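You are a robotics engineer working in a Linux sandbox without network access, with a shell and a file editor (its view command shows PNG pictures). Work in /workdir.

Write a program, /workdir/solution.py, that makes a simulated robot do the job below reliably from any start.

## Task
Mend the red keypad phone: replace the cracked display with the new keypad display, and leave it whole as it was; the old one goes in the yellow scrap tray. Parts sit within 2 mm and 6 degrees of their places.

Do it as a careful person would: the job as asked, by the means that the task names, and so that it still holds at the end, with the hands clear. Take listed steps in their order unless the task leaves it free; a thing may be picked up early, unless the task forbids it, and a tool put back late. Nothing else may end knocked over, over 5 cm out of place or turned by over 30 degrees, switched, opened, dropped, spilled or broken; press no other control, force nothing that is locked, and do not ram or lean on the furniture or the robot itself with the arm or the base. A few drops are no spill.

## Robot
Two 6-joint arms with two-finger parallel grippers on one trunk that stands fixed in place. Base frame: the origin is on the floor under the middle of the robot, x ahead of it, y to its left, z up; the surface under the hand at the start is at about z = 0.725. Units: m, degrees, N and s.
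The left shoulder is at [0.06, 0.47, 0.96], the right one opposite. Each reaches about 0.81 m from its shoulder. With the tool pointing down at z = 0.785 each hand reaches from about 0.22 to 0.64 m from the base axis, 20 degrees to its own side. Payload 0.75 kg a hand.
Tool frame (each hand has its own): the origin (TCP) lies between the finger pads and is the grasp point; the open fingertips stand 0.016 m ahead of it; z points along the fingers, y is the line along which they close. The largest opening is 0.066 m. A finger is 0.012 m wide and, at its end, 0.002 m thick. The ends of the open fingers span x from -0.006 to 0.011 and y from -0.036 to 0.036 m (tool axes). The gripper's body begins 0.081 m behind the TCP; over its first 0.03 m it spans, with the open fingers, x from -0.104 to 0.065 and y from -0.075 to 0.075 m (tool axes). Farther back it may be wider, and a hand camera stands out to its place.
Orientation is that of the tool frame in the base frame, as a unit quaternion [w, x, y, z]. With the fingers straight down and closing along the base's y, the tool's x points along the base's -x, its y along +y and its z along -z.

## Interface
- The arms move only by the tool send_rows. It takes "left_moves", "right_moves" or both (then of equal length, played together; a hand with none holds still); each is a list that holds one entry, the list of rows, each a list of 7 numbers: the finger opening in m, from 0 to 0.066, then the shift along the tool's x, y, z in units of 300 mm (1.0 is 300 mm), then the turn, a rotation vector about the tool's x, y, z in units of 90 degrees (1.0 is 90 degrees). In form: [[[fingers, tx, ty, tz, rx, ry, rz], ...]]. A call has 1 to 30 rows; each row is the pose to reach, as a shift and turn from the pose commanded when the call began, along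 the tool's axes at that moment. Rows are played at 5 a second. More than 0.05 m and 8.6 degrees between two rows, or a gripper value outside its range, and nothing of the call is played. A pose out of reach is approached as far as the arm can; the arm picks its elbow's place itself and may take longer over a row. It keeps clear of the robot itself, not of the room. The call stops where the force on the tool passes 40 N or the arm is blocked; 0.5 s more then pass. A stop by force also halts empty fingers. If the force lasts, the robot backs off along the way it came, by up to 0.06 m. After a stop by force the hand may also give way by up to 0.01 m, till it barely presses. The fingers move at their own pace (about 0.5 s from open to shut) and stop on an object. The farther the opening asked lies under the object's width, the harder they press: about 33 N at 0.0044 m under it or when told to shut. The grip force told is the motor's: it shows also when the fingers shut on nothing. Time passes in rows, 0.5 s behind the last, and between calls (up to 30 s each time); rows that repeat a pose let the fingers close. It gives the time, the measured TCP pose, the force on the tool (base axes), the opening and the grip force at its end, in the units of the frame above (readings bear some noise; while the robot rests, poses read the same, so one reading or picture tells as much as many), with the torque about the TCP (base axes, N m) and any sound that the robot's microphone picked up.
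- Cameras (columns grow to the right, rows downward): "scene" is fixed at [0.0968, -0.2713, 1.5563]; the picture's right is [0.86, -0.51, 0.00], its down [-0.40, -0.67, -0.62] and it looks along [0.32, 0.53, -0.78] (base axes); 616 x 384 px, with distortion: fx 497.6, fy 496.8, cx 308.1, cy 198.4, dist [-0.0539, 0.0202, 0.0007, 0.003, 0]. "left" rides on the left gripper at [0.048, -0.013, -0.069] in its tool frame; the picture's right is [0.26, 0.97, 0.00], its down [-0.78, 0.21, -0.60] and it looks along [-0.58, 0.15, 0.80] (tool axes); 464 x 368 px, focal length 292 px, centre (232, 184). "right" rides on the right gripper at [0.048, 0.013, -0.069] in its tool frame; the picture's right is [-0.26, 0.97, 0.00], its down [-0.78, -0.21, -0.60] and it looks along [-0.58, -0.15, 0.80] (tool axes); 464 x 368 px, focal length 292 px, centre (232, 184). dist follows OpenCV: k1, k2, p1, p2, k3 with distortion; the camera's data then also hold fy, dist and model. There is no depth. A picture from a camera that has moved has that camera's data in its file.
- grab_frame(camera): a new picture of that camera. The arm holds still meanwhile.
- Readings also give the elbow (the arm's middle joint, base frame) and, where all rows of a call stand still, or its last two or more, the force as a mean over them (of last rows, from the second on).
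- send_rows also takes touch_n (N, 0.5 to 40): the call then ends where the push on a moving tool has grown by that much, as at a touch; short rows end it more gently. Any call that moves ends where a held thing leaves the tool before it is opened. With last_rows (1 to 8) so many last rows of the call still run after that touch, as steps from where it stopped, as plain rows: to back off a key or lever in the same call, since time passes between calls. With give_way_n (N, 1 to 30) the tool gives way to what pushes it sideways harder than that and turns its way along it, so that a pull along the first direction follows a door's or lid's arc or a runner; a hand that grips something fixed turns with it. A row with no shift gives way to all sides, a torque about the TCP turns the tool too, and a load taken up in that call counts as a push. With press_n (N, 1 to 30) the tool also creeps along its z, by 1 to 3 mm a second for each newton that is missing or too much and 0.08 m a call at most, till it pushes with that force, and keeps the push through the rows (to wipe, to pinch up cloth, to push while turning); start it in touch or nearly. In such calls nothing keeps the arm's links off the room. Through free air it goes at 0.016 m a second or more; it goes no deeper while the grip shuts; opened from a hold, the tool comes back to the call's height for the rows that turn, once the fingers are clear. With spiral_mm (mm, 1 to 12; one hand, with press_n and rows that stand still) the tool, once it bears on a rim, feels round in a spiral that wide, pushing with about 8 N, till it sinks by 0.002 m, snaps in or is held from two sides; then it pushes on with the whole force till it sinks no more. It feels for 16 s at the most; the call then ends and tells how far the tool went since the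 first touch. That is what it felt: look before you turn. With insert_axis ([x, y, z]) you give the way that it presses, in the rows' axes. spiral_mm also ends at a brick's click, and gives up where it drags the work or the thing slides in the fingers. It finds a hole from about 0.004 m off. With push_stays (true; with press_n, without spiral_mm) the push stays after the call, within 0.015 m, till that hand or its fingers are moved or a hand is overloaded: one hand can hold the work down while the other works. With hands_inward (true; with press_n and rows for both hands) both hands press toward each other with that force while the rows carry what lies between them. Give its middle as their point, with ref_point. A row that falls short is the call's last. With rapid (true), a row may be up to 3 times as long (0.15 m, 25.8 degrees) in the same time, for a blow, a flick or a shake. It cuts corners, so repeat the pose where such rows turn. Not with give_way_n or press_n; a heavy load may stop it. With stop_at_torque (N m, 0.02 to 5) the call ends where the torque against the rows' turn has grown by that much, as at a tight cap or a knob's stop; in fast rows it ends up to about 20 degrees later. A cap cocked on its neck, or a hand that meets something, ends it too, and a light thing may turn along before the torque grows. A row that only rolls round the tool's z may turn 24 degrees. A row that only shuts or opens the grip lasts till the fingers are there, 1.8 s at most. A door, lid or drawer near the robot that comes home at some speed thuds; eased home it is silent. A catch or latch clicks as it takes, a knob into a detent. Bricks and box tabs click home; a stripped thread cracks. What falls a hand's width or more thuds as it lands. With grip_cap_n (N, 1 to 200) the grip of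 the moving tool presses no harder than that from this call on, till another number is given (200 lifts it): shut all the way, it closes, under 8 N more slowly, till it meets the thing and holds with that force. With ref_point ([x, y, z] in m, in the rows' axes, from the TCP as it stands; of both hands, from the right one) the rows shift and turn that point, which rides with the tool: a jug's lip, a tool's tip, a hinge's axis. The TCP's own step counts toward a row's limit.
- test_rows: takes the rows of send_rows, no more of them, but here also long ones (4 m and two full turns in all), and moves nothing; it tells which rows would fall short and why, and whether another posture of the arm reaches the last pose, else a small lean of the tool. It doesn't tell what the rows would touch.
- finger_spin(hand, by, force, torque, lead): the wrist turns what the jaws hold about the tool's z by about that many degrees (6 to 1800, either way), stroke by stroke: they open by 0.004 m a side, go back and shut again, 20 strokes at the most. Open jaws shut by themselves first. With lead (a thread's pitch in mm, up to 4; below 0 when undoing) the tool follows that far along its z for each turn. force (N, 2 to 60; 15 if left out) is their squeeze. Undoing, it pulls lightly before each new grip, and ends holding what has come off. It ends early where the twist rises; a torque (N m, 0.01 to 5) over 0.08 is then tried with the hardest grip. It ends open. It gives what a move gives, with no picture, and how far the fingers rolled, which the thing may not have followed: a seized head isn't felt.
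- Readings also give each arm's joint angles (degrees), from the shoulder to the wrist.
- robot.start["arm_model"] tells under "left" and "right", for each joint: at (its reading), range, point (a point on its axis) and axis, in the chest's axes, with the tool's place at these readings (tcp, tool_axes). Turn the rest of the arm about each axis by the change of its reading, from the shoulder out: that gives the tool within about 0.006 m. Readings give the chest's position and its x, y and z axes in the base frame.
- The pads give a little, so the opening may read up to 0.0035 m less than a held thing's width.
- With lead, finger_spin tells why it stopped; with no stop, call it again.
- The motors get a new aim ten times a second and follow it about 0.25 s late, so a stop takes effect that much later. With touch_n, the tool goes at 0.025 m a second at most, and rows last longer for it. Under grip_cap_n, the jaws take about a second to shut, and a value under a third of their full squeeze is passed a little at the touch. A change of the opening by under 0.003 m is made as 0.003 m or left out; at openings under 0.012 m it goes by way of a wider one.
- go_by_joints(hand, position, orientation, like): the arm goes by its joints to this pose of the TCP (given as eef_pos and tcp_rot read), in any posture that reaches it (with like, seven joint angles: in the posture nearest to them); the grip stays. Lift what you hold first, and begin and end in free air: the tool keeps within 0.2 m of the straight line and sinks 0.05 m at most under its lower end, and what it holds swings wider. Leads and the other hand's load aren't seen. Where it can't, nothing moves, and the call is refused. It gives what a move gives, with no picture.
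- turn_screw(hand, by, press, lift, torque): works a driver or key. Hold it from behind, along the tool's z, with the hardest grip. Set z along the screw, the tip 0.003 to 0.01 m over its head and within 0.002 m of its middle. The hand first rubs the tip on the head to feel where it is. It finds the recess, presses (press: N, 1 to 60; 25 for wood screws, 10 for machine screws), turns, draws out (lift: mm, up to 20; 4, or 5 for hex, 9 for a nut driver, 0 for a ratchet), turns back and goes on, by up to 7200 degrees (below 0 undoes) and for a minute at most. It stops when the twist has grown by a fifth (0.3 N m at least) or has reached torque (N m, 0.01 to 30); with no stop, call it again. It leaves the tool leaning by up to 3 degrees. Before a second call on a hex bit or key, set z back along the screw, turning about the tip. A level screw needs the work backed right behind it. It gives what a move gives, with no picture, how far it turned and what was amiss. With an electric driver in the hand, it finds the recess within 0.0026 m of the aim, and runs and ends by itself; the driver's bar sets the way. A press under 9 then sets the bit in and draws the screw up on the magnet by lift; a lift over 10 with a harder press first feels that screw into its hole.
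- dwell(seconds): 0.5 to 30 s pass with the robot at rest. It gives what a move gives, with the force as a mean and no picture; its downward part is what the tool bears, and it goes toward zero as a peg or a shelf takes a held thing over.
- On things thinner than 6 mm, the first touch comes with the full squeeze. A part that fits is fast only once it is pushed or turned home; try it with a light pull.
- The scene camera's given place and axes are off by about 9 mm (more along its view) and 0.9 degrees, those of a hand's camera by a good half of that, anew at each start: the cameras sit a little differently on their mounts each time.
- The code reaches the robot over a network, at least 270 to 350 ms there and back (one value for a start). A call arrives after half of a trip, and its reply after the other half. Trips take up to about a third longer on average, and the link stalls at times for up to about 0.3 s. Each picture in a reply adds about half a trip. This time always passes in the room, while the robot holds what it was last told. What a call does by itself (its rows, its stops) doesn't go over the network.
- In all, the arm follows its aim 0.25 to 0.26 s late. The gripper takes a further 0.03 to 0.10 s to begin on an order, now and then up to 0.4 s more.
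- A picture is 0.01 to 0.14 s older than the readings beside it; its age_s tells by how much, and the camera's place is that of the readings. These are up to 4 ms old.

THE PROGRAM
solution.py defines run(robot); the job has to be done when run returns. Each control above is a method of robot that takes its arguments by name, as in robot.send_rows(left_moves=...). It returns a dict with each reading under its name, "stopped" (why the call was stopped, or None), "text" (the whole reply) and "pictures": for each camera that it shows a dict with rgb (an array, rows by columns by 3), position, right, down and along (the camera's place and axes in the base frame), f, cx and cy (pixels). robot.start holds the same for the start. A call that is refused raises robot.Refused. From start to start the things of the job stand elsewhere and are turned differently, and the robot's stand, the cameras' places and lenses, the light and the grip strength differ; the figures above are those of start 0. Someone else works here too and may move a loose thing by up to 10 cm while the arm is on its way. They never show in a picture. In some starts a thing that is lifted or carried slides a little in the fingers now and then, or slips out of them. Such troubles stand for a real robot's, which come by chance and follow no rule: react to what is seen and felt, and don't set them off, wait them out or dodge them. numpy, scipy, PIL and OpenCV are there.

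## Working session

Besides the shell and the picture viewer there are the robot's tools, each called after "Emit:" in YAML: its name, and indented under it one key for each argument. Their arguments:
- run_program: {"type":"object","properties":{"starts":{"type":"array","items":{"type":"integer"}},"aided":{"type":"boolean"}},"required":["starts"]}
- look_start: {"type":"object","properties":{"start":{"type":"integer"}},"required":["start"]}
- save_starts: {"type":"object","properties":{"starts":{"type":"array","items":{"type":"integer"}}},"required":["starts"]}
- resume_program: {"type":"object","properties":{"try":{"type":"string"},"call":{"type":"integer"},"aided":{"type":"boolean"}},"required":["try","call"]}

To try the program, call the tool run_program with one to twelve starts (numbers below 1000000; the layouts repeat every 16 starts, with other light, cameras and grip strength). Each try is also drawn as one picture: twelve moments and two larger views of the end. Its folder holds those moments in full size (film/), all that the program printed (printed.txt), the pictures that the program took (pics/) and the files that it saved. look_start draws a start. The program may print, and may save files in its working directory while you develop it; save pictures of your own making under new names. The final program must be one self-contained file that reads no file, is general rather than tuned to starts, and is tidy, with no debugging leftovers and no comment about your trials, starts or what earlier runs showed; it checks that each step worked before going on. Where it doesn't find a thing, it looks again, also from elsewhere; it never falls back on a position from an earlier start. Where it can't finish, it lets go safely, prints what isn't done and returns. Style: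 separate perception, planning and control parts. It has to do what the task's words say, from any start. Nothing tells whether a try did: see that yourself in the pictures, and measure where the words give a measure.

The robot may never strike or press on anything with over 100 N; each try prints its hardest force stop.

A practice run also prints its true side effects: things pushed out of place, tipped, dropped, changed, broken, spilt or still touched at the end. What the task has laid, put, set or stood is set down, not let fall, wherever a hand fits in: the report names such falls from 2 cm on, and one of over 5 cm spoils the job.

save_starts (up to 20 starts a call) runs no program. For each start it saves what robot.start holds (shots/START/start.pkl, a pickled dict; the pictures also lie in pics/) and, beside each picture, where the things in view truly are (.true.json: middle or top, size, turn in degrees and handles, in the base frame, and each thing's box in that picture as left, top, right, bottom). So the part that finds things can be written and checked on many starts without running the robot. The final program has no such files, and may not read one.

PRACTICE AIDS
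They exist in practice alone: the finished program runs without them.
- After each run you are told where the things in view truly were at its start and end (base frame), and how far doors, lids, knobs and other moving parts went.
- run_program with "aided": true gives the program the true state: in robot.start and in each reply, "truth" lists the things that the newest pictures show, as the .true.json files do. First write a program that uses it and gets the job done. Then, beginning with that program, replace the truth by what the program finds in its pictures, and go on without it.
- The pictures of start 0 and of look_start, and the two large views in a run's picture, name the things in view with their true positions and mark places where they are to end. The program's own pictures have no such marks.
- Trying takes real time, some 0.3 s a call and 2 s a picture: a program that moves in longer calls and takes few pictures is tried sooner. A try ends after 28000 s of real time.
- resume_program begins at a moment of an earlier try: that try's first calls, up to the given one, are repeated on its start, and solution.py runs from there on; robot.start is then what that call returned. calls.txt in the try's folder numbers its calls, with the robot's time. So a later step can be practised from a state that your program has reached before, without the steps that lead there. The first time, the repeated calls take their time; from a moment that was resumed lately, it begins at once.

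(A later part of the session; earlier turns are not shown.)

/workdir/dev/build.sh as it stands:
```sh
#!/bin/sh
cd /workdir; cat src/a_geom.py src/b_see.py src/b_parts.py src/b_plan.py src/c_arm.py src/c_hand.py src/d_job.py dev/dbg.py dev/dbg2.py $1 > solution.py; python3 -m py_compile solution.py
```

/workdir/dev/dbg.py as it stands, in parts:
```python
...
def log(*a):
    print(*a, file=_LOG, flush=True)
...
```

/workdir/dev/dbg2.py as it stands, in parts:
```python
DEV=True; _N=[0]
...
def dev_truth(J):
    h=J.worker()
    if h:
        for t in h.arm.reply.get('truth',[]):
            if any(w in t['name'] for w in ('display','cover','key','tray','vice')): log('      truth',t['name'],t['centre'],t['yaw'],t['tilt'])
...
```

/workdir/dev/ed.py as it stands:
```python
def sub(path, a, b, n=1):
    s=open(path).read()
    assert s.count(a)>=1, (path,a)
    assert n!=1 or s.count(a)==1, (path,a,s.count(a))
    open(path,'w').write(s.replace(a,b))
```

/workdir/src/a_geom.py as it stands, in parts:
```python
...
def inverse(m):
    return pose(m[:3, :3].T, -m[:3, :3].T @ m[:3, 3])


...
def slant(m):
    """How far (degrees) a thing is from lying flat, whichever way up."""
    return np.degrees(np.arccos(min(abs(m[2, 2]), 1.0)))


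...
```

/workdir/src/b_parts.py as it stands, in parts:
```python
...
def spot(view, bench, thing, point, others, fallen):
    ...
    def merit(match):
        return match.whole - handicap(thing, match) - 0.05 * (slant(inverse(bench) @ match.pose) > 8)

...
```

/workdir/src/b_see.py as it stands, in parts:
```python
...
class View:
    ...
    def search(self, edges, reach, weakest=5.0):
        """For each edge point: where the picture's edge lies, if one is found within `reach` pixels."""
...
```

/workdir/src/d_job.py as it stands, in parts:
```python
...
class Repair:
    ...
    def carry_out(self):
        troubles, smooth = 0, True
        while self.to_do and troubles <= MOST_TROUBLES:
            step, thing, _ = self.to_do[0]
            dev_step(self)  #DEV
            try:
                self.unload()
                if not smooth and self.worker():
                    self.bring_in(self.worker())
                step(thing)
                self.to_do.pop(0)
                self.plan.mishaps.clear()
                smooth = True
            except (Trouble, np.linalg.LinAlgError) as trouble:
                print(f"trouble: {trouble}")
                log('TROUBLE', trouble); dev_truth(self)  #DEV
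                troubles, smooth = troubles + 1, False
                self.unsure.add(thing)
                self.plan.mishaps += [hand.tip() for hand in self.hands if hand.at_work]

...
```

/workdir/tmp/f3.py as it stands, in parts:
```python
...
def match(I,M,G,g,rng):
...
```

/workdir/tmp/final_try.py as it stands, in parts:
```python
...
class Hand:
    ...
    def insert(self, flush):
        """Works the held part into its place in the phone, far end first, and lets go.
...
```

```bash
cd /workdir && awk '/^STEP 8/,/^STEP 9/' runs/090_start397/log.txt | cut -c1-130 | grep -v "grasp\|rise"; for f in runs/090_*/log.txt runs/083*/log.txt; do echo -n "$f: "; grep -E "^(STEP|END)" $f | sed -E 's/.*calls? ([0-9]+).*/\1/' | awk 'NR>1{printf "%d ", $1-p}{p=$1}'; echo; done
```

```text
STEP 8 fit bezel call 192 t 266.5
PLAN fitting bezel right pinch 0 lean 27 z 2.5 op 52 [24.  0.  0.] cost 16.6 spare [27, 85, 79] clear [77, 100, 103] swing [54, 47
        travel [-2.4   3.44 -1.12  0.25 -0.01  0.25]
    v044 bezel at [ 1.26 80.43 -0.97 -0.6  -0.8  -0.52] 1.00 246
    v045 bezel at [ 1.39 80.47 -1.02 -0.73 -0.9  -0.52] 1.00 246
        settle 0 [-0.71 -1.02 -0.49 -0.28  0.18 -0.31]
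    v046 bezel at [ 1.31 80.24 -1.22 -0.75 -0.69 -0.49] 0.96 237
        settle 0 [ 0.06  1.83  4.35  0.32 -0.06  0.07]
        settle 1 [-0.2   0.42  1.06 -0.15 -0.06  0.07]
        settle 2 [-0.44 -0.01  0.89 -0.15  0.19  0.07]
        settle 3 [-0.15  0.61  2.95  0.24 -0.05 -0.06]
        settle 4 [-0.84 -0.48  1.02 -0.12  0.06 -0.03]
        settle 5 [-0.33  0.56  1.02 -0.07  0.06  0.21]
        settle 6 [-0.69 -0.76  0.87 -0.28 -0.05 -0.31]
        settle 7 [-0.21  0.22  0.96 -0.15 -0.05  0.08]
    v047 bezel at [ 1.3  80.36 -1.36 -0.84 -0.7  -0.59] 0.95 234
        settle 0 [ 0.97 -0.32  2.27  0.19  0.05 -0.22]
        settle 1 [-1.24  1.36  1.3   0.05  0.19  0.33]
        settle 2 [-0.26  0.9   1.03 -0.12 -0.17  0.06]
        settle 3 [ 0.22 -0.25  1.11 -0.23 -0.06  0.03]
        settle 4 [-0.19 -0.24  1.2  -0.23 -0.06  0.03]
        settle 5 [ 0.08  0.15  1.19  0.13 -0.05  0.01]
        settle 6 [-0.4   0.21  1.09 -0.15 -0.05  0.17]
        settle 7 [ 0.22  0.88  1.05  0.1  -0.28  0.13]
    v048 bezel at [ 1.66 80.35 -1.21 -0.91 -0.59 -0.45] 0.96 235
        before [ -0.12   0.83   3.43   0.99 -26.68  -0.24]
        lift [-1.5  -0.54  8.   -0.09  0.35  0.31] [ 4.2  7.4 -1.4]
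    v049 bezel at [-0.27 79.34 11.03 -0.83  0.   -0.56] 0.92 196
        travel [ 2.86 -1.59 -1.02 -0.09 -0.19 -0.28]
    v050 bezel off [ 4.15 -1.52 16.41 -0.49  2.67 -0.15] 0.85 181 / 1.00 220 dpred [-0.27  0.05  0.04]
    v051 bezel off [ 2.23 -0.93 12.83 -0.11  2.87 -0.29] 0.86 185 / 1.00 216 dpred [ 0.1  -0.08  0.14]
        settle 0 [-0.57 -0.99 -1.01 -0.16  0.13 -0.04]
    v052 bezel off [ 1.23 -0.9   6.03  0.01  3.48  0.07] 0.94 203 / 1.00 211 dpred [ 0.21  0.13 -0.13]
    v053 bezel off [-0.56  0.22  1.46  0.42 -0.07 -0.16] 0.91 196 / 1.00 204 dpred [-0.22  0.05  0.31]
      tilted [1.03 1.43 0.85 1.25]
    v054 bezel off [-0.47  0.01  1.3  -0.13 -0.79 -0.51] 0.95 204 / 1.00 203 dpred [0.19 0.1  0.03]
      flat [0.73 0.74 1.21 1.22]
    v055 bezel off [-0.06  0.02  1.59 -0.38 -0.57 -0.62] 0.98 240 / 1.00 271 dpred [ 0.05 -0.07  0.02]
      released [1.22 1.05 1.49 1.33] flush [0.25 0.15 0.49 0.39]
        settle 0 [ 0.29  1.09 -0.44  0.14 -0.09 -0.11]
        settle 1 [-0.84 -1.58 -0.8  -0.25  0.16  0.03]
        settle 2 [ 0.37 -0.33 -0.06 -0.03  0.02  0.08]
      press 8 [ 0.1 -2.1 11.9] [ 0.6   0.44  0.11  0.01 -0.3  -0.01]
      TEXT ['heard: snap']
      press 14 [ 1.1 -0.8 19.1] [ 0.57 -0.12 -1.05  0.06 -0.08 -0.23]
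    v056 bezel off [-0.09  0.01  0.43 -0.33 -0.5  -0.72] 0.99 208 / 1.00 244 dpred [-0.05 -0.39 -0.06]
      pressed 1.0499999999999998 [ 0.07 -0.07  0.28  0.15]
STEP 9 fit keypad with the key board call 287 t 385.9
runs/090_start309/log.txt: 7 2 30 28 31 23 6 39 51 51 54 
runs/090_start323/log.txt: 7 2 26 27 27 17 73 41 51 33 44 
runs/090_start355/log.txt: 7 2 27 28 28 29 37 42 36 54 
runs/090_start381/log.txt: 10 2 29 30 31 29 36 38 91 33 67 
runs/090_start382/log.txt: 7 2 27 37 36 35 40 51 39 51 
runs/090_start384/log.txt: 7 2 27 28 27 29 34 42 33 44 
runs/090_start389/log.txt: 7 2 36 28 42 29 40 45 39 56 
runs/090_start390/log.txt: 7 2 35 27 31 30 48 42 36 53 
runs/090_start392/log.txt: 7 2 32 28 28 34 34 47 36 61 
runs/090_start397/log.txt: 7 2 47 33 27 29 1 46 95 48 57 
runs/090_start399/log.txt: 7 2 27 27 30 33 44 42 36 51 
runs/090_start410/log.txt: 7 2 39 34 28 32 44 54 35 48 
runs/083_start212/log.txt: 7 10 26 27 55 35 39 53 33 60 
runs/083_start213/log.txt: 7 2 42 31 22 44 32 43 42 36 48 
runs/083_start214/log.txt: 7 2 26 28 29 29 54 48 39 56 
runs/083_start215/log.txt: 7 2 26 28 30 23 6 33 45 33 44 
runs/083_start216/log.txt: 7 2 32 28 41 34 48 56 39 53 
runs/083_start217/log.txt: 7 2 37 37 29 61 43 66 33 62 
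runs/083_start218/log.txt: 7 2 27 28 30 38 67 42 39 2 76 
runs/083_start219/log.txt: 7 2 26 28 26 29 39 45 43 46 
runs/083_start220/log.txt: 7 2 27 31 30 29 37 54 33 45 
runs/083_start221/log.txt: 7 2 33 33 26 38 1 43 73 36 45 
runs/083_start222/log.txt: 7 2 71 34 28 29 36 45 36 50 
runs/083_start228/log.txt: 7 2 27 27 32 32 34 49 41 49 
```

```bash
cd /workdir && cat dev/grasps.py | head -30; for f in $(ls runs/0{56,57,58,63,75,83,90}_*/log.txt); do awk -v f=$f '/^PLAN/{p=$2" "$3} /^TROUBLE.*(left the tool|do not hold)/{print p}' $f; done | sort | uniq -c; ls -d runs/0{56,57,58,63,75,83,90}_* | wc -l
```

```text
import sys,re,numpy as np
# per grip: the sequence of grasp z / pitch / x in free air, and drops
for d in sys.argv[1:]:
    print('==',d); cur=None
    for l in open(d+'/log.txt'):
        if l.startswith(('PARK','PICK')): name=l.split()[1]; hand=re.search('(left|right) (-?\d+)',l).group(0)
        m=re.search(r'(before|grasp) \[(.*?)\]',l)
        if m:
            v=np.array(m.group(2).split(),float)
            if m.group(1)=='before':
                if cur: print(cur)
                cur='%-7s %-8s z %.1f:'%(name,hand,v[2]); v0=v; on=True
            elif on:
                dv=v-v0; cur+=' (%.1f %.1f %.0f %.0f)'%(dv[0],dv[2],dv[3],dv[4])
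        if 'tilted' in l and cur and on: on=False; cur+='T'
        if 'left the tool' in l and 'TEXT' in l and cur: cur+=' DROP'
    print(cur)
      9 
      1 fitting bezel
      2 fitting new
      1 parking bezel
      3 parking cover
      3 scrapping cracked
66
```

```bash
cd /workdir && cat > tmp/sl.py <<'E'
import sys,re,glob,numpy as np
from collections import defaultdict
st=defaultdict(list)
for f in sorted(glob.glob('runs/0[5-9]*/log.txt')):
    if f[5:8] not in ('056','057','058','063','075','083','090'): continue
    cur=None; name=None
    for l in open(f):
        m=re.match(r'\s+v\d+ (\w+)',l)
        if m and m.group(1)!='scrap': name=m.group(1)
        m=re.search(r'(before|grasp) \[(.*?)\]',l)
        if m:
            v=np.array(m.group(2).split(),float)
            if m.group(1)=='before': cur=dict(f=f[5:-8],name=name,g=[v],on=True,drop=False); st[name].append(cur)
            elif cur and cur['on'] and len(cur['g'])<4: cur['g'].append(v)
        if 'left the tool' in l and 'TROUBLE' in l and cur: cur['drop']=True
for k,r in st.items():
    slid=[c for c in r if len(c['g'])>2 and max(np.abs(np.diff(np.array(c['g'])[1:,[0,2]],axis=0)).max(),0)>0.9]
    print(k,len(r),'drops',sum(c['drop'] for c in r),'slid',len(slid))
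    for c in slid[:8]: print('    ',c['f'],np.round(np.array(c['g'])[:,[0,2,4]],1).tolist(),c['drop'])
    print('    dropped:',[(c['f'],len(c['g'])) for c in r if c['drop']])
E
python3 tmp/sl.py
```

```text
cover 131 drops 3 slid 0
    dropped: [('075_start47', 2), ('075_start63', 2), ('075_start67', 2)]
keypad 130 drops 0 slid 2
     075_start55 [[0.6, 2.8, -6.0], [0.7, 2.7, -6.5], [0.6, 4.5, -7.0]] False
     090_start390 [[-0.1, 2.7, -9.0], [-1.0, 2.8, -9.2], [-1.0, 4.2, -11.9]] False
    dropped: []
bezel 138 drops 7 slid 3
     056_start1 [[-0.5, 2.2, -14.4], [-0.4, 2.7, -14.8], [-0.4, 3.8, -11.2]] False
     063_start30 [[1.2, 1.3, -15.0], [-0.3, 1.6, -15.4], [-0.4, 0.0, -12.4]] False
     083_start216 [[0.6, 1.8, -20.6], [0.8, 2.4, -20.7], [0.8, 1.2, -18.2]] False
    dropped: [('056_start6', 1), ('058_start22', 1), ('063_start19', 2), ('063_start30', 2), ('063_start38', 2), ('075_start47', 2), ('083_start213', 2)]
cracked 68 drops 5 slid 0
    dropped: [('063_start16', 2), ('063_start38', 1), ('083_start215', 2), ('090_start309', 2), ('090_start323', 2)]
new 65 drops 2 slid 1
     090_start397 [[-0.5, 3.6, -15.3], [-1.5, 2.8, -14.5], [-1.7, 5.0, -17.8], [-1.7, 5.1, -18.1]] False
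    dropped: [('075_start51', 2), ('075_start55', 2)]
```

```bash
cd /workdir && cat runs/0{56,57,58,63,71,75,82,83,90}_*/printed.txt | grep -i trouble | sed -E 's/stopped in row [0-9]+ \((left|right) hand\): //' | cut -c1-90 | sort | uniq -c | sort -rn; python3 - <<'E'
import glob,re,numpy as np
# things found elsewhere than where they were left
for f in sorted(glob.glob('/workdir/runs/0[5-9]*/log.txt')):
    if f.split('/')[-2][:3] not in ('056','057','058','063','075','083','090'): continue
    last={}; held=None
    for l in open(f):
        m=re.match(r'\s+v\d+ (\w+).*? at \[(.*?)\]',l)
        if 'before' in l: held=name
        if l.startswith('TROUBLE') and 'left the tool' in l: last.pop(held,None); held=None
        if re.match(r'\s+down|\s+released',l): last.pop(held,None); held=None
        m2=re.match(r'\s+v\d+ (\w+)',l)
        if m2 and m2.group(1)!='scrap': name=m2.group(1)
        ms=re.match(r'\s+spot v\d+ (\w+).*array\(\[(.*?)\]',l)
        for k,p in ([(m.group(1),np.array(m.group(2).split(),float))] if m else [])+([(ms.group(1),np.array(ms.group(2).split(','),float))] if ms else []):
            if k==held or p[2]>20: continue
            if k in last and np.hypot(*(p-last[k])[:2])>14: print(f.split('/')[-2],k,last[k][[0,1,5]].round(),p[[0,1,5]].round())
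            last[k]=p
E
```

```text
     28 trouble: a move ended early (the held thing left the tool; the commanded pose is now the m
      6 trouble: the vice is not where it was
      5 trouble: the new display is not where it was expected
      5 trouble: the fingers do not get round the bezel
      5 trouble: the cracked display is not where it was expected
      4 trouble: the bezel does not come off
      3 trouble: the new display is not to be found
      3 trouble: the cover is not where it was expected
      3 trouble: no hand can lay the new display aside
      2 trouble: the fingers do not hold the bezel
      2 trouble: a move ended early (out of reach)
      1 trouble: the cracked display is not where it was set down
      1 trouble: the cracked display cannot be laid in the tray from this grip
      1 trouble: the cover does not go home
      1 trouble: the bezel is not where it was expected
056_start13 scrap [ -94. -141.   91.] [ -90. -126.   91.]
058_start29 cover [  20. -152.    0.] [   6. -152.   -1.]
058_start29 cover [   6. -152.   -1.] [  98. -197.  177.]
058_start29 cover [  98. -197.  177.] [  50. -195.   -3.]
063_start16 cracked [ 21. -49. 171.] [  2.  69. 180.]
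063_start16 cracked [  2.  69. 180.] [ 21. -49. 172.]
083_start218 cover [  1. 143.   0.] [ 32. 146.   1.]
```

```bash
cd /workdir && python3 - <<'E'
import sys; sys.path.insert(0,'dev')
from ed import sub
sub('src/b_parts.py','- 0.05 * (slant(inverse(bench) @ match.pose) > 8)','- min(slant(inverse(bench) @ match.pose), 5) / 50')
sub('src/d_job.py','except (Trouble, np.linalg.LinAlgError) as trouble:','except (Trouble, ValueError, cv2.error) as trouble:')
sub('src/d_job.py',"                log('TROUBLE', trouble); dev_truth(self)  #DEV","                log('TROUBLE', trouble, '' if isinstance(trouble, Trouble) else __import__('traceback').format_exc()); dev_truth(self)  #DEV")
E
python3 -c "import numpy as np; print(np.linalg.LinAlgError.__mro__)"; dev/build.sh dev/m0.py
```

```text
(<class 'numpy.linalg.LinAlgError'>, <class 'ValueError'>, <class 'Exception'>, <class 'BaseException'>, <class 'object'>)
```

Emit:
run_program:
  starts: [420,421,422,424,425,426,429,434,436,441,445,452]
  aided: true

```text
start 420: the program ran to its end; ended at 479 s after 329 calls; force stops 0; side effects: none; picture: runs/091_start420/film.png
truly, at the start (base frame, m): new keypad display middle [0.317, -0.075, 0.738], turned -90.0 degrees; grey keypad middle [0.293, 0.02, 0.763], turned -90.0 degrees; keypad phone body middle [0.32, 0.02, 0.753], turned -90.0 degrees; steel display bezel middle [0.342, 0.02, 0.76], turned -90.0 degrees; red front cover middle [0.32, 0.02, 0.76], turned -90.0 degrees; cracked display middle [0.342, 0.02, 0.758], turned -90.0 degrees; scrap top [0.332, -0.166, 0.733], turned -81.0 degrees; yellow scrap tray middle [0.332, -0.166, 0.74], turned -81.0 degrees; phone vice middle [0.32, 0.02, 0.742], turned -90.0 degrees; green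 repair mat middle [0.32, 0.02, 0.73], turned -90.0 degrees; red screwdriver middle [0.52, -0.137, 0.732], turned -86.0 degrees; spare battery middle [0.5, 0.115, 0.727], turned -84.0 degrees; charger switch middle [0.475, -0.3, 0.747], turned to -12.0 degrees (shut -12.0, open 12.0); spare battery middle [0.512, 0.03, 0.727], turned -93.0 degrees; spare battery middle [0.524, -0.055, 0.727], turned -88.0 degrees; battery charger middle [0.52, -0.27, 0.737], turned -90.0 degrees
truly, at the end (base frame, m): new keypad display middle [0.341, 0.02, 0.758], turned -90.0 degrees; grey keypad middle [0.292, 0.02, 0.763], turned -90.0 degrees; steel display bezel middle [0.342, 0.02, 0.76], turned -91.0 degrees; red front cover middle [0.32, 0.02, 0.76], turned -90.0 degrees; cracked display middle [0.33, -0.166, 0.735], turned -93.0 degrees; charger switch middle [0.475, -0.3, 0.747], turned to -12.0 degrees (shut -12.0, open 12.0); battery charger middle [0.52, -0.27, 0.737], turned -90.0 degrees; yellow scrap tray middle [0.332, -0.166, 0.74], turned -81.0 degrees; stand rest middle [0.603, 0.442, 0.764], turned to 0.0 degrees (shut -15.0, open 30.0); cleaning brush middle [0.58, 0.525, 0.735], turned -136.0 degrees; phone stand middle [0.622, 0.43, 0.74], turned -152.0 degrees; red screwdriver middle [0.52, -0.137, 0.732], turned -86.0 degrees; green circuit board middle [0.606, 0.509, 0.726], turned -103.0 degrees; spare battery middle [0.5, 0.115, 0.727], turned -84.0 degrees; black cover plate middle [0.588, 0.588, 0.726], turned -111.0 degrees; bunch of keys middle [0.594, 0.591, 0.73], turned -110.0 degrees
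truly, parts that move: charger switch turns from -12 (shut) to 12 (open) degrees: -12 at the start, -12 to -12 on the way, -12 at the end; stand rest turns from -15 (shut) to 30 (open) degrees: 0 at the start, 0 to 0 on the way, 0 at the end
trouble: the cover is not where it was expected

start 421: the program ran to its end; ended at 583 s after 386 calls; force stops 0; side effects: none; picture: runs/091_start421/film.png
truly, at the start (base frame, m): new keypad display middle [0.367, 0.025, 0.738], turned -90.0 degrees; grey keypad middle [0.342, 0.12, 0.763], turned -90.0 degrees; keypad phone body middle [0.37, 0.12, 0.753], turned -90.0 degrees; steel display bezel middle [0.391, 0.12, 0.76], turned -90.0 degrees; red front cover middle [0.37, 0.12, 0.76], turned -90.0 degrees; cracked display middle [0.391, 0.12, 0.758], turned -90.0 degrees; scrap top [0.37, -0.06, 0.733], turned -90.0 degrees; phone vice middle [0.37, 0.12, 0.742], turned -90.0 degrees; green repair mat middle [0.37, 0.12, 0.73], turned -90.0 degrees; spare battery middle [0.55, 0.215, 0.727], turned -84.0 degrees; spare battery middle [0.562, 0.13, 0.727], turned -93.0 degrees; yellow scrap tray middle [0.37, -0.06, 0.74], turned -90.0 degrees; spare battery middle [0.574, 0.045, 0.727], turned -88.0 degrees; yellow cleaning sponge middle [0.665, 0.165, 0.733]; red screwdriver middle [0.57, -0.037, 0.732], turned -86.0 degrees; charger switch middle [0.525, -0.2, 0.747], turned to -12.0 degrees (shut -12.0, open 12.0)
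truly, at the end (base frame, m): new keypad display middle [0.391, 0.12, 0.758], turned -90.0 degrees; grey keypad middle [0.342, 0.12, 0.763], turned -90.0 degrees; keypad phone body middle [0.37, 0.12, 0.753], turned -90.0 degrees; steel display bezel middle [0.391, 0.12, 0.76], turned -91.0 degrees; red front cover middle [0.37, 0.12, 0.76], turned -90.0 degrees; cracked display middle [0.372, -0.062, 0.735], turned -138.0 degrees; scrap top [0.37, -0.06, 0.733], turned -90.0 degrees; heat knob middle [0.563, -0.507, 0.761], turned to 0.0 degrees (shut 0.0, open 120.0); charger switch middle [0.525, -0.2, 0.747], turned to -12.0 degrees (shut -12.0, open 12.0); phone vice middle [0.37, 0.12, 0.742], turned -90.0 degrees; green repair mat middle [0.37, 0.12, 0.73], turned -90.0 degrees; battery charger middle [0.57, -0.17, 0.737], turned -90.0 degrees; yellow scrap tray middle [0.37, -0.06, 0.74], turned -90.0 degrees; stand rest middle [0.653, 0.542, 0.764], turned to 0.0 degrees (shut -15.0, open 30.0); spare battery middle [0.562, 0.13, 0.727], turned -93.0 degrees; phone stand middle [0.672, 0.53, 0.74], turned -152.0 degrees
truly, parts that move: charger switch turns from -12 (shut) to 12 (open) degrees: -12 at the start, -12 to -12 on the way, -12 at the end; stand rest turns from -15 (shut) to 30 (open) degrees: 0 at the start, 0 to 0 on the way, 0 at the end; heat knob turns from 0 (shut) to 120 (open) degrees: 0 at the start, 0 to 0 on the way, 0 at the end
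trouble: a move ended early (stopped in row 7 (left hand): the held thing left the tool; the commanded pose is now the measured one)

start 422: the program ran to its end; ended at 485 s after 319 calls; force stops 0; side effects: none; picture: runs/091_start422/film.png
truly, at the start (base frame, m): new keypad display middle [0.417, -0.025, 0.738], turned -90.0 degrees; grey keypad middle [0.393, 0.07, 0.763], turned -90.0 degrees; keypad phone body middle [0.42, 0.07, 0.753], turned -90.0 degrees; steel display bezel middle [0.442, 0.07, 0.76], turned -90.0 degrees; red front cover middle [0.42, 0.07, 0.76], turned -90.0 degrees; cracked display middle [0.442, 0.07, 0.758], turned -90.0 degrees; scrap top [0.325, -0.052, 0.733], turned 5.0 degrees; yellow scrap tray middle [0.325, -0.052, 0.74], turned 5.0 degrees; phone vice middle [0.42, 0.07, 0.742], turned -90.0 degrees; green repair mat middle [0.42, 0.07, 0.73], turned -90.0 degrees; charger switch middle [0.575, -0.25, 0.747], turned to -12.0 degrees (shut -12.0, open 12.0); red screwdriver middle [0.62, -0.087, 0.732], turned -86.0 degrees; battery charger middle [0.62, -0.22, 0.737], turned -90.0 degrees; spare battery middle [0.624, -0.005, 0.727], turned -88.0 degrees; spare battery middle [0.612, 0.08, 0.727], turned -93.0 degrees; spare battery middle [0.6, 0.165, 0.727], turned -84.0 degrees
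truly, at the end (base frame, m): new keypad display middle [0.441, 0.07, 0.758], turned -90.0 degrees; grey keypad middle [0.392, 0.07, 0.763], turned -90.0 degrees; keypad phone body middle [0.42, 0.07, 0.753], turned -90.0 degrees; steel display bezel middle [0.441, 0.07, 0.76], turned -90.0 degrees; red front cover middle [0.42, 0.07, 0.76], turned -90.0 degrees; cracked display middle [0.325, -0.049, 0.735], turned -174.0 degrees; scrap top [0.325, -0.052, 0.733], turned 5.0 degrees; charger switch middle [0.575, -0.25, 0.747], turned to -12.0 degrees (shut -12.0, open 12.0); heat knob middle [0.613, -0.557, 0.761], turned to 0.0 degrees (shut 0.0, open 120.0); phone vice middle [0.42, 0.07, 0.742], turned -90.0 degrees; green repair mat middle [0.42, 0.07, 0.73], turned -90.0 degrees; battery charger middle [0.62, -0.22, 0.737], turned -90.0 degrees; yellow scrap tray middle [0.325, -0.052, 0.74], turned 5.0 degrees; spare battery middle [0.6, 0.165, 0.727], turned -84.0 degrees; stand rest middle [0.703, 0.492, 0.764], turned to 0.0 degrees (shut -15.0, open 30.0)
truly, parts that move: charger switch turns from -12 (shut) to 12 (open) degrees: -12 at the start, -12 to -12 on the way, -12 at the end; heat knob turns from 0 (shut) to 120 (open) degrees: 0 at the start, 0 to 0 on the way, 0 at the end; stand rest turns from -15 (shut) to 30 (open) degrees: 0 at the start, 0 to 0 on the way, 0 at the end

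start 424: the program ran to its end; ended at 494 s after 348 calls; force stops 0; side effects: none; picture: runs/091_start424/film.png
truly, at the start (base frame, m): new keypad display middle [0.367, -0.125, 0.738], turned -90.0 degrees; grey keypad middle [0.342, -0.03, 0.763], turned -90.0 degrees; keypad phone body middle [0.37, -0.03, 0.753], turned -90.0 degrees; steel display bezel middle [0.391, -0.03, 0.76], turned -90.0 degrees; red front cover middle [0.37, -0.03, 0.76], turned -90.0 degrees; cracked display middle [0.391, -0.03, 0.758], turned -90.0 degrees; scrap top [0.37, -0.21, 0.733], turned -90.0 degrees; phone vice middle [0.37, -0.03, 0.742], turned -90.0 degrees; yellow scrap tray middle [0.37, -0.21, 0.74], turned -90.0 degrees; green repair mat middle [0.37, -0.03, 0.73], turned -90.0 degrees; charger switch middle [0.525, -0.35, 0.747], turned to -12.0 degrees (shut -12.0, open 12.0); battery charger middle [0.57, -0.32, 0.737], turned -90.0 degrees; red screwdriver middle [0.57, -0.187, 0.732], turned -86.0 degrees; spare battery middle [0.55, 0.065, 0.727], turned -84.0 degrees; spare battery middle [0.562, -0.02, 0.727], turned -93.0 degrees; spare battery middle [0.574, -0.105, 0.727], turned -88.0 degrees
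truly, at the end (base frame, m): new keypad display middle [0.391, -0.03, 0.758], turned -90.0 degrees; grey keypad middle [0.343, -0.031, 0.763], turned -89.0 degrees; keypad phone body middle [0.37, -0.03, 0.753], turned -90.0 degrees; steel display bezel middle [0.392, -0.03, 0.76], turned -90.0 degrees; red front cover middle [0.37, -0.03, 0.76], turned -89.0 degrees; cracked display middle [0.372, -0.21, 0.735], turned -138.0 degrees; scrap top [0.37, -0.21, 0.733], turned -90.0 degrees; yellow scrap tray middle [0.37, -0.21, 0.74], turned -90.0 degrees; charger switch middle [0.525, -0.35, 0.747], turned to -12.0 degrees (shut -12.0, open 12.0); battery charger middle [0.57, -0.32, 0.737], turned -90.0 degrees; red screwdriver middle [0.57, -0.187, 0.732], turned -86.0 degrees; cleaning brush middle [0.63, 0.475, 0.735], turned -136.0 degrees; green circuit board middle [0.656, 0.459, 0.726], turned -103.0 degrees; phone vice middle [0.37, -0.03, 0.742], turned -90.0 degrees; heat knob middle [0.563, -0.657, 0.761], turned to 0.0 degrees (shut 0.0, open 120.0); key lanyard middle [0.664, 0.519, 0.732]
truly, parts that move: charger switch turns from -12 (shut) to 12 (open) degrees: -12 at the start, -12 to -12 on the way, -12 at the end; stand rest turns from -15 (shut) to 30 (open) degrees: 0 at the start, 0 to 0 on the way, 0 at the end; heat knob turns from 0 (shut) to 120 (open) degrees: 0 at the start, 0 to 0 on the way, 0 at the end

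start 425: the program ran to its end; ended at 473 s after 334 calls; force stops 0; side effects: none; picture: runs/091_start425/film.png
truly, at the start (base frame, m): new keypad display middle [0.467, -0.125, 0.738], turned -90.0 degrees; grey keypad middle [0.442, -0.03, 0.763], turned -90.0 degrees; keypad phone body middle [0.47, -0.03, 0.753], turned -90.0 degrees; red front cover middle [0.47, -0.03, 0.76], turned -90.0 degrees; cracked display middle [0.491, -0.03, 0.758], turned -90.0 degrees; scrap top [0.47, -0.21, 0.733], turned -90.0 degrees; yellow scrap tray middle [0.47, -0.21, 0.74], turned -90.0 degrees; charger switch middle [0.625, -0.35, 0.747], turned to -12.0 degrees (shut -12.0, open 12.0); phone vice middle [0.47, -0.03, 0.742], turned -90.0 degrees; green repair mat middle [0.47, -0.03, 0.73], turned -90.0 degrees; battery charger middle [0.67, -0.32, 0.737], turned -90.0 degrees; spare battery middle [0.674, -0.105, 0.727], turned -88.0 degrees; spare battery middle [0.65, 0.065, 0.727], turned -84.0 degrees; spare battery middle [0.662, -0.02, 0.727], turned -93.0 degrees
truly, at the end (base frame, m): new keypad display middle [0.491, -0.03, 0.758], turned -90.0 degrees; grey keypad middle [0.442, -0.03, 0.763], turned -90.0 degrees; keypad phone body middle [0.47, -0.03, 0.753], turned -90.0 degrees; steel display bezel middle [0.491, -0.03, 0.76], turned -90.0 degrees; red front cover middle [0.47, -0.03, 0.76], turned -90.0 degrees; cracked display middle [0.474, -0.209, 0.735], turned -150.0 degrees; scrap top [0.47, -0.21, 0.733], turned -90.0 degrees; yellow scrap tray middle [0.47, -0.21, 0.74], turned -90.0 degrees; charger switch middle [0.625, -0.35, 0.747], turned to -12.0 degrees (shut -12.0, open 12.0); battery charger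 middle [0.67, -0.32, 0.737], turned -90.0 degrees; phone vice middle [0.47, -0.03, 0.742], turned -90.0 degrees; red screwdriver middle [0.67, -0.187, 0.732], turned -86.0 degrees
truly, parts that move: charger switch turns from -12 (shut) to 12 (open) degrees: -12 at the start, -12 to -12 on the way, -12 at the end; stand rest turns from -15 (shut) to 30 (open) degrees: 0 at the start, 0 to 0 on the way, 0 at the end

start 426: the program ran to its end; ended at 446 s after 314 calls; force stops 0; side effects: none; picture: runs/091_start426/film.png
truly, at the start (base frame, m): new keypad display middle [0.517, 0.025, 0.738], turned -90.0 degrees; grey keypad middle [0.492, 0.12, 0.763], turned -90.0 degrees; keypad phone body middle [0.52, 0.12, 0.753], turned -90.0 degrees; steel display bezel middle [0.541, 0.12, 0.76], turned -90.0 degrees; red front cover middle [0.52, 0.12, 0.76], turned -90.0 degrees; cracked display middle [0.541, 0.12, 0.758], turned -90.0 degrees; scrap top [0.52, -0.06, 0.733], turned -90.0 degrees; phone vice middle [0.52, 0.12, 0.742], turned -90.0 degrees; green repair mat middle [0.52, 0.12, 0.73], turned -90.0 degrees; yellow scrap tray middle [0.52, -0.06, 0.74], turned -90.0 degrees; spare battery middle [0.7, 0.215, 0.727], turned -84.0 degrees; spare battery middle [0.712, 0.13, 0.727], turned -93.0 degrees
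truly, at the end (base frame, m): new keypad display middle [0.541, 0.12, 0.758], turned -90.0 degrees; grey keypad middle [0.492, 0.12, 0.763], turned -90.0 degrees; steel display bezel middle [0.541, 0.12, 0.76], turned -90.0 degrees; red front cover middle [0.52, 0.12, 0.76], turned -90.0 degrees; phone vice middle [0.52, 0.12, 0.742], turned -90.0 degrees; green repair mat middle [0.52, 0.12, 0.73], turned -90.0 degrees; yellow scrap tray middle [0.52, -0.06, 0.74], turned -90.0 degrees; charger switch middle [0.675, -0.2, 0.747], turned to -12.0 degrees (shut -12.0, open 12.0)
truly, parts that move: charger switch turns from -12 (shut) to 12 (open) degrees: -12 at the start, -12 to -12 on the way, -12 at the end; stand rest turns from -15 (shut) to 30 (open) degrees: 0 at the start, 0 to 0 on the way, 0 at the end

start 429: the program ran to its end; ended at 574 s after 413 calls; force stops 0; side effects: none; picture: runs/091_start429/film.png
truly, at the start (base frame, m): new keypad display middle [0.417, -0.125, 0.738], turned -90.0 degrees; grey keypad middle [0.392, -0.03, 0.763], turned -90.0 degrees; keypad phone body middle [0.42, -0.03, 0.753], turned -90.0 degrees; red front cover middle [0.42, -0.03, 0.76], turned -90.0 degrees; cracked display middle [0.441, -0.03, 0.758], turned -90.0 degrees; scrap top [0.331, -0.156, 0.733], turned -179.0 degrees; yellow scrap tray middle [0.331, -0.156, 0.74], turned -179.0 degrees; phone vice middle [0.42, -0.03, 0.742], turned -90.0 degrees; green repair mat middle [0.42, -0.03, 0.73], turned -90.0 degrees; charger switch middle [0.575, -0.35, 0.747], turned to -12.0 degrees (shut -12.0, open 12.0); red screwdriver middle [0.62, -0.187, 0.732], turned -86.0 degrees; battery charger middle [0.62,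 -0.32, 0.737], turned -90.0 degrees; spare battery middle [0.6, 0.065, 0.727], turned -84.0 degrees; spare battery middle [0.624, -0.105, 0.727], turned -88.0 degrees; spare battery middle [0.612, -0.02, 0.727], turned -93.0 degrees
truly, at the end (base frame, m): new keypad display middle [0.441, -0.03, 0.758], turned -90.0 degrees; grey keypad middle [0.393, -0.03, 0.763], turned -90.0 degrees; keypad phone body middle [0.42, -0.03, 0.753], turned -90.0 degrees; red front cover middle [0.42, -0.03, 0.76], turned -90.0 degrees; cracked display middle [0.332, -0.153, 0.735], turned -155.0 degrees; scrap top [0.331, -0.156, 0.733], turned -179.0 degrees; charger switch middle [0.575, -0.35, 0.747], turned to -12.0 degrees (shut -12.0, open 12.0); yellow scrap tray middle [0.331, -0.156, 0.74], turned -179.0 degrees; battery charger middle [0.62, -0.32, 0.737], turned -90.0 degrees; stand rest middle [0.703, 0.392, 0.764], turned to 0.0 degrees (shut -15.0, open 30.0); phone vice middle [0.42, -0.03, 0.742], turned -90.0 degrees; cleaning brush middle [0.68, 0.475, 0.735], turned -136.0 degrees; green repair mat middle [0.42, -0.03, 0.73], turned -90.0 degrees
truly, parts that move: charger switch turns from -12 (shut) to 12 (open) degrees: -12 at the start, -12 to -12 on the way, -12 at the end; stand rest turns from -15 (shut) to 30 (open) degrees: 0 at the start, 0 to 0 on the way, 0 at the end
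trouble: the cover is not where it was expected

start 434: the program ran to its end; ended at 448 s after 315 calls; force stops 0; side effects: none; picture: runs/091_start434/film.png
truly, at the start (base frame, m): new keypad display middle [0.367, -0.075, 0.738], turned -90.0 degrees; grey keypad middle [0.343, 0.02, 0.763], turned -90.0 degrees; keypad phone body middle [0.37, 0.02, 0.753], turned -90.0 degrees; steel display bezel middle [0.392, 0.02, 0.76], turned -90.0 degrees; red front cover middle [0.37, 0.02, 0.76], turned -90.0 degrees; cracked display middle [0.392, 0.02, 0.758], turned -90.0 degrees; scrap top [0.37, -0.16, 0.733], turned -90.0 degrees; yellow scrap tray middle [0.37, -0.16, 0.74], turned -90.0 degrees; phone vice middle [0.37, 0.02, 0.742], turned -90.0 degrees; green repair mat middle [0.37, 0.02, 0.73], turned -90.0 degrees; spare battery middle [0.55, 0.115, 0.727], turned -84.0 degrees; red screwdriver middle [0.57, -0.137, 0.732], turned -86.0 degrees; charger switch middle [0.525, -0.3, 0.747], turned to -12.0 degrees (shut -12.0, open 12.0); spare battery middle [0.562, 0.03, 0.727], turned -93.0 degrees; spare battery middle [0.574, -0.055, 0.727], turned -88.0 degrees; battery charger middle [0.57, -0.27, 0.737], turned -90.0 degrees
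truly, at the end (base frame, m): new keypad display middle [0.391, 0.02, 0.758], turned -90.0 degrees; grey keypad middle [0.342, 0.02, 0.763], turned -90.0 degrees; keypad phone body middle [0.37, 0.02, 0.753], turned -90.0 degrees; steel display bezel middle [0.391, 0.02, 0.76], turned -90.0 degrees; red front cover middle [0.37, 0.02, 0.76], turned -90.0 degrees; cracked display middle [0.372, -0.159, 0.735], turned -138.0 degrees; scrap top [0.37, -0.16, 0.733], turned -90.0 degrees; yellow scrap tray middle [0.37, -0.16, 0.74], turned -90.0 degrees; battery charger middle [0.57, -0.27, 0.737], turned -90.0 degrees; stand rest middle [0.653, 0.442, 0.764], turned to 0.0 degrees (shut -15.0, open 30.0); red screwdriver middle [0.57, -0.137, 0.732], turned -86.0 degrees; cleaning brush middle [0.63, 0.525, 0.735], turned -136.0 degrees; phone stand middle [0.672, 0.43, 0.74], turned -152.0 degrees; spare battery middle [0.55, 0.115, 0.727], turned -84.0 degrees; green circuit board middle [0.656, 0.509, 0.726], turned -103.0 degrees; phone vice middle [0.37, 0.02, 0.742], turned -90.0 degrees
truly, parts that move: charger switch turns from -12 (shut) to 12 (open) degrees: -12 at the start, -12 to -12 on the way, -12 at the end; stand rest turns from -15 (shut) to 30 (open) degrees: 0 at the start, 0 to 0 on the way, 0 at the end

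start 436: the program ran to its end; ended at 503 s after 335 calls; force stops 0; side effects: none; picture: runs/091_start436/film.png
truly, at the start (base frame, m): new keypad display middle [0.317, -0.075, 0.738], turned -90.0 degrees; grey keypad middle [0.293, 0.02, 0.763], turned -90.0 degrees; keypad phone body middle [0.32, 0.02, 0.753], turned -90.0 degrees; steel display bezel middle [0.342, 0.02, 0.76], turned -90.0 degrees; red front cover middle [0.32, 0.02, 0.76], turned -90.0 degrees; cracked display middle [0.342, 0.02, 0.758], turned -90.0 degrees; scrap top [0.332, -0.166, 0.733], turned -81.0 degrees; phone vice middle [0.32, 0.02, 0.742], turned -90.0 degrees; green repair mat middle [0.32, 0.02, 0.73], turned -90.0 degrees; yellow scrap tray middle [0.332, -0.166, 0.74], turned -81.0 degrees; charger switch middle [0.475, -0.3, 0.747], turned to -12.0 degrees (shut -12.0, open 12.0); spare battery middle [0.5, 0.115, 0.727], turned -84.0 degrees; spare battery middle [0.512, 0.03, 0.727], turned -93.0 degrees; battery charger middle [0.52, -0.27, 0.737], turned -90.0 degrees; red screwdriver middle [0.52, -0.137, 0.732], turned -86.0 degrees; spare battery middle [0.524, -0.055, 0.727], turned -88.0 degrees
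truly, at the end (base frame, m): new keypad display middle [0.342, 0.02, 0.758], turned -90.0 degrees; grey keypad middle [0.293, 0.02, 0.763], turned -90.0 degrees; keypad phone body middle [0.32, 0.02, 0.753], turned -90.0 degrees; steel display bezel middle [0.342, 0.02, 0.76], turned -90.0 degrees; red front cover middle [0.32, 0.02, 0.76], turned -90.0 degrees; cracked display middle [0.334, -0.161, 0.735], turned -152.0 degrees; scrap top [0.332, -0.166, 0.733], turned -81.0 degrees; charger switch middle [0.475, -0.3, 0.747], turned to -12.0 degrees (shut -12.0, open 12.0); battery charger middle [0.52, -0.27, 0.737], turned -90.0 degrees; yellow scrap tray middle [0.332, -0.166, 0.74], turned -81.0 degrees; heat knob middle [0.513, -0.607, 0.761], turned to 0.0 degrees (shut 0.0, open 120.0); cleaning brush middle [0.58, 0.525, 0.735], turned -136.0 degrees; red screwdriver middle [0.52, -0.137, 0.732], turned -86.0 degrees; green circuit board middle [0.606, 0.509, 0.726], turned -103.0 degrees; spare battery middle [0.5, 0.115, 0.727], turned -84.0 degrees; phone vice middle [0.32, 0.02, 0.742], turned -90.0 degrees
truly, parts that move: charger switch turns from -12 (shut) to 12 (open) degrees: -12 at the start, -12 to -12 on the way, -12 at the end; heat knob turns from 0 (shut) to 120 (open) degrees: 0 at the start, 0 to 0 on the way, 0 at the end; stand rest turns from -15 (shut) to 30 (open) degrees: 0 at the start, 0 to 0 on the way, 0 at the end

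start 441: the program ran to its end; ended at 544 s after 374 calls; force stops 0; side effects: none; picture: runs/091_start441/film.png
truly, at the start (base frame, m): new keypad display middle [0.467, -0.125, 0.738], turned -90.0 degrees; grey keypad middle [0.442, -0.03, 0.763], turned -90.0 degrees; keypad phone body middle [0.47, -0.03, 0.753], turned -90.0 degrees; steel display bezel middle [0.491, -0.03, 0.76], turned -90.0 degrees; red front cover middle [0.47, -0.03, 0.76], turned -90.0 degrees; cracked display middle [0.491, -0.03, 0.758], turned -90.0 degrees; scrap top [0.47, -0.21, 0.733], turned -90.0 degrees; yellow scrap tray middle [0.47, -0.21, 0.74], turned -90.0 degrees; phone vice middle [0.47, -0.03, 0.742], turned -90.0 degrees; green repair mat middle [0.47, -0.03, 0.73], turned -90.0 degrees; charger switch middle [0.625, -0.35, 0.747], turned to -12.0 degrees (shut -12.0, open 12.0); red screwdriver middle [0.67, -0.187, 0.732], turned -86.0 degrees; battery charger middle [0.67, -0.32, 0.737], turned -90.0 degrees
truly, at the end (base frame, m): new keypad display middle [0.491, -0.03, 0.758], turned -90.0 degrees; grey keypad middle [0.442, -0.03, 0.763], turned -90.0 degrees; keypad phone body middle [0.47, -0.03, 0.753], turned -90.0 degrees; steel display bezel middle [0.491, -0.03, 0.76], turned -90.0 degrees; red front cover middle [0.47, -0.03, 0.76], turned -90.0 degrees; cracked display middle [0.475, -0.208, 0.735], turned -150.0 degrees; scrap top [0.47, -0.21, 0.733], turned -90.0 degrees; yellow scrap tray middle [0.47, -0.21, 0.74], turned -90.0 degrees; charger switch middle [0.625, -0.35, 0.747], turned to -12.0 degrees (shut -12.0, open 12.0); battery charger middle [0.67, -0.32, 0.737], turned -90.0 degrees; phone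 vice middle [0.47, -0.03, 0.742], turned -90.0 degrees; red screwdriver middle [0.67, -0.187, 0.732], turned -86.0 degrees
truly, parts that move: charger switch turns from -12 (shut) to 12 (open) degrees: -12 at the start, -12 to -12 on the way, -12 at the end

start 445: the program ran to its end; ended at 594 s after 424 calls; force stops 0; side effects: none; picture: runs/091_start445/film.png
truly, at the start (base frame, m): new keypad display middle [0.417, -0.125, 0.738], turned -90.0 degrees; grey keypad middle [0.392, -0.03, 0.763], turned -90.0 degrees; keypad phone body middle [0.42, -0.03, 0.753], turned -90.0 degrees; steel display bezel middle [0.441, -0.03, 0.76], turned -90.0 degrees; red front cover middle [0.42, -0.03, 0.76], turned -90.0 degrees; cracked display middle [0.441, -0.03, 0.758], turned -90.0 degrees; phone vice middle [0.42, -0.03, 0.742], turned -90.0 degrees; green repair mat middle [0.42, -0.03, 0.73], turned -90.0 degrees; yellow scrap tray middle [0.331, -0.156, 0.74], turned -179.0 degrees; spare battery middle [0.6, 0.065, 0.727], turned -84.0 degrees; spare battery middle [0.612, -0.02, 0.727], turned -93.0 degrees; charger switch middle [0.575, -0.35, 0.747], turned to -12.0 degrees (shut -12.0, open 12.0); red screwdriver middle [0.62, -0.187, 0.732], turned -86.0 degrees; spare battery middle [0.624, -0.105, 0.727], turned -88.0 degrees; battery charger middle [0.62, -0.32, 0.737], turned -90.0 degrees
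truly, at the end (base frame, m): new keypad display middle [0.441, -0.03, 0.758], turned -91.0 degrees; grey keypad middle [0.392, -0.03, 0.763], turned -90.0 degrees; keypad phone body middle [0.42, -0.03, 0.753], turned -90.0 degrees; red front cover middle [0.42, -0.03, 0.76], turned -90.0 degrees; cracked display middle [0.332, -0.153, 0.735], turned -167.0 degrees; scrap top [0.331, -0.156, 0.733], turned -179.0 degrees; charger switch middle [0.575, -0.35, 0.747], turned to -12.0 degrees (shut -12.0, open 12.0); yellow scrap tray middle [0.331, -0.156, 0.74], turned -179.0 degrees; battery charger middle [0.62, -0.32, 0.737], turned -90.0 degrees; red screwdriver middle [0.62, -0.187, 0.732], turned -86.0 degrees; stand rest middle [0.703, 0.392, 0.764], turned to 0.0 degrees (shut -15.0, open 30.0); phone vice middle [0.42, -0.03, 0.742], turned -90.0 degrees; cleaning brush middle [0.68, 0.475, 0.735], turned -136.0 degrees; green repair mat middle [0.42, -0.03, 0.73], turned -90.0 degrees
truly, parts that move: charger switch turns from -12 (shut) to 12 (open) degrees: -12 at the start, -12 to -12 on the way, -12 at the end; stand rest turns from -15 (shut) to 30 (open) degrees: 0 at the start, 0 to 0 on the way, 0 at the end

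start 452: the program ran to its end; ended at 465 s after 319 calls; force stops 0; side effects: none; picture: runs/091_start452/film.png
truly, at the start (base frame, m): new keypad display middle [0.317, -0.075, 0.738], turned -90.0 degrees; grey keypad middle [0.293, 0.02, 0.763], turned -90.0 degrees; keypad phone body middle [0.32, 0.02, 0.753], turned -90.0 degrees; steel display bezel middle [0.342, 0.02, 0.76], turned -90.0 degrees; red front cover middle [0.32, 0.02, 0.76], turned -90.0 degrees; cracked display middle [0.342, 0.02, 0.758], turned -90.0 degrees; scrap top [0.332, -0.166, 0.733], turned -81.0 degrees; phone vice middle [0.32, 0.02, 0.742], turned -90.0 degrees; green repair mat middle [0.32, 0.02, 0.73], turned -90.0 degrees; spare battery middle [0.5, 0.115, 0.727], turned -84.0 degrees; spare battery middle [0.512, 0.03, 0.727], turned -93.0 degrees; yellow scrap tray middle [0.332, -0.166, 0.74], turned -81.0 degrees; charger switch middle [0.475, -0.3, 0.747], turned to -12.0 degrees (shut -12.0, open 12.0); red screwdriver middle [0.52, -0.137, 0.732], turned -86.0 degrees; spare battery middle [0.524, -0.055, 0.727], turned -88.0 degrees; battery charger middle [0.52, -0.27, 0.737], turned -90.0 degrees
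truly, at the end (base frame, m): new keypad display middle [0.341, 0.02, 0.758], turned -90.0 degrees; grey keypad middle [0.292, 0.02, 0.763], turned -90.0 degrees; keypad phone body middle [0.32, 0.02, 0.753], turned -90.0 degrees; steel display bezel middle [0.342, 0.02, 0.76], turned -90.0 degrees; red front cover middle [0.32, 0.02, 0.76], turned -90.0 degrees; cracked display middle [0.329, -0.165, 0.735], turned -93.0 degrees; scrap top [0.332, -0.166, 0.733], turned -81.0 degrees; charger switch middle [0.475, -0.3, 0.747], turned to -12.0 degrees (shut -12.0, open 12.0); battery charger middle [0.52, -0.27, 0.737], turned -90.0 degrees; yellow scrap tray middle [0.332, -0.166, 0.74], turned -81.0 degrees; stand rest middle [0.603, 0.442, 0.764], turned to 0.0 degrees (shut -15.0, open 30.0); heat knob middle [0.513, -0.607, 0.761], turned to 0.0 degrees (shut 0.0, open 120.0); cleaning brush middle [0.58, 0.525, 0.735], turned -136.0 degrees; phone stand middle [0.622, 0.43, 0.74], turned -152.0 degrees; red screwdriver middle [0.52, -0.137, 0.732], turned -86.0 degrees; green circuit board middle [0.606, 0.509, 0.726], turned -103.0 degrees
truly, parts that move: charger switch turns from -12 (shut) to 12 (open) degrees: -12 at the start, -12 to -12 on the way, -12 at the end; heat knob turns from 0 (shut) to 120 (open) degrees: 0 at the start, 0 to 0 on the way, 0 at the end; stand rest turns from -15 (shut) to 30 (open) degrees: 0 at the start, 0 to 0 on the way, 0 at the end
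```

```bash
cd /workdir; ls runs | tail -15; grep -E "END|TROUBLE" runs/091_*/log.txt | cut -c1-220 | head -40
```

```text
090_start397
090_start399
090_start410
091_start420
091_start421
091_start422
091_start424
091_start425
091_start426
091_start429
091_start434
091_start436
091_start441
091_start445
091_start452
runs/091_start420/log.txt:TROUBLE the cover is not where it was expected 
runs/091_start420/log.txt:END DONE calls 329 real 372
runs/091_start421/log.txt:TROUBLE a move ended early (stopped in row 7 (left hand): the held thing left the tool; the commanded pose is now the measured one) 
runs/091_start421/log.txt:END DONE calls 386 real 448
runs/091_start422/log.txt:END DONE calls 319 real 360
runs/091_start424/log.txt:END DONE calls 348 real 390
runs/091_start425/log.txt:END DONE calls 334 real 368
runs/091_start426/log.txt:END DONE calls 314 real 344
runs/091_start429/log.txt:TROUBLE the cover is not where it was expected 
runs/091_start429/log.txt:END DONE calls 413 real 447
runs/091_start434/log.txt:END DONE calls 315 real 360
runs/091_start436/log.txt:END DONE calls 335 real 377
runs/091_start441/log.txt:END DONE calls 374 real 407
runs/091_start445/log.txt:END DONE calls 424 real 454
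runs/091_start452/log.txt:END DONE calls 319 real 352
```

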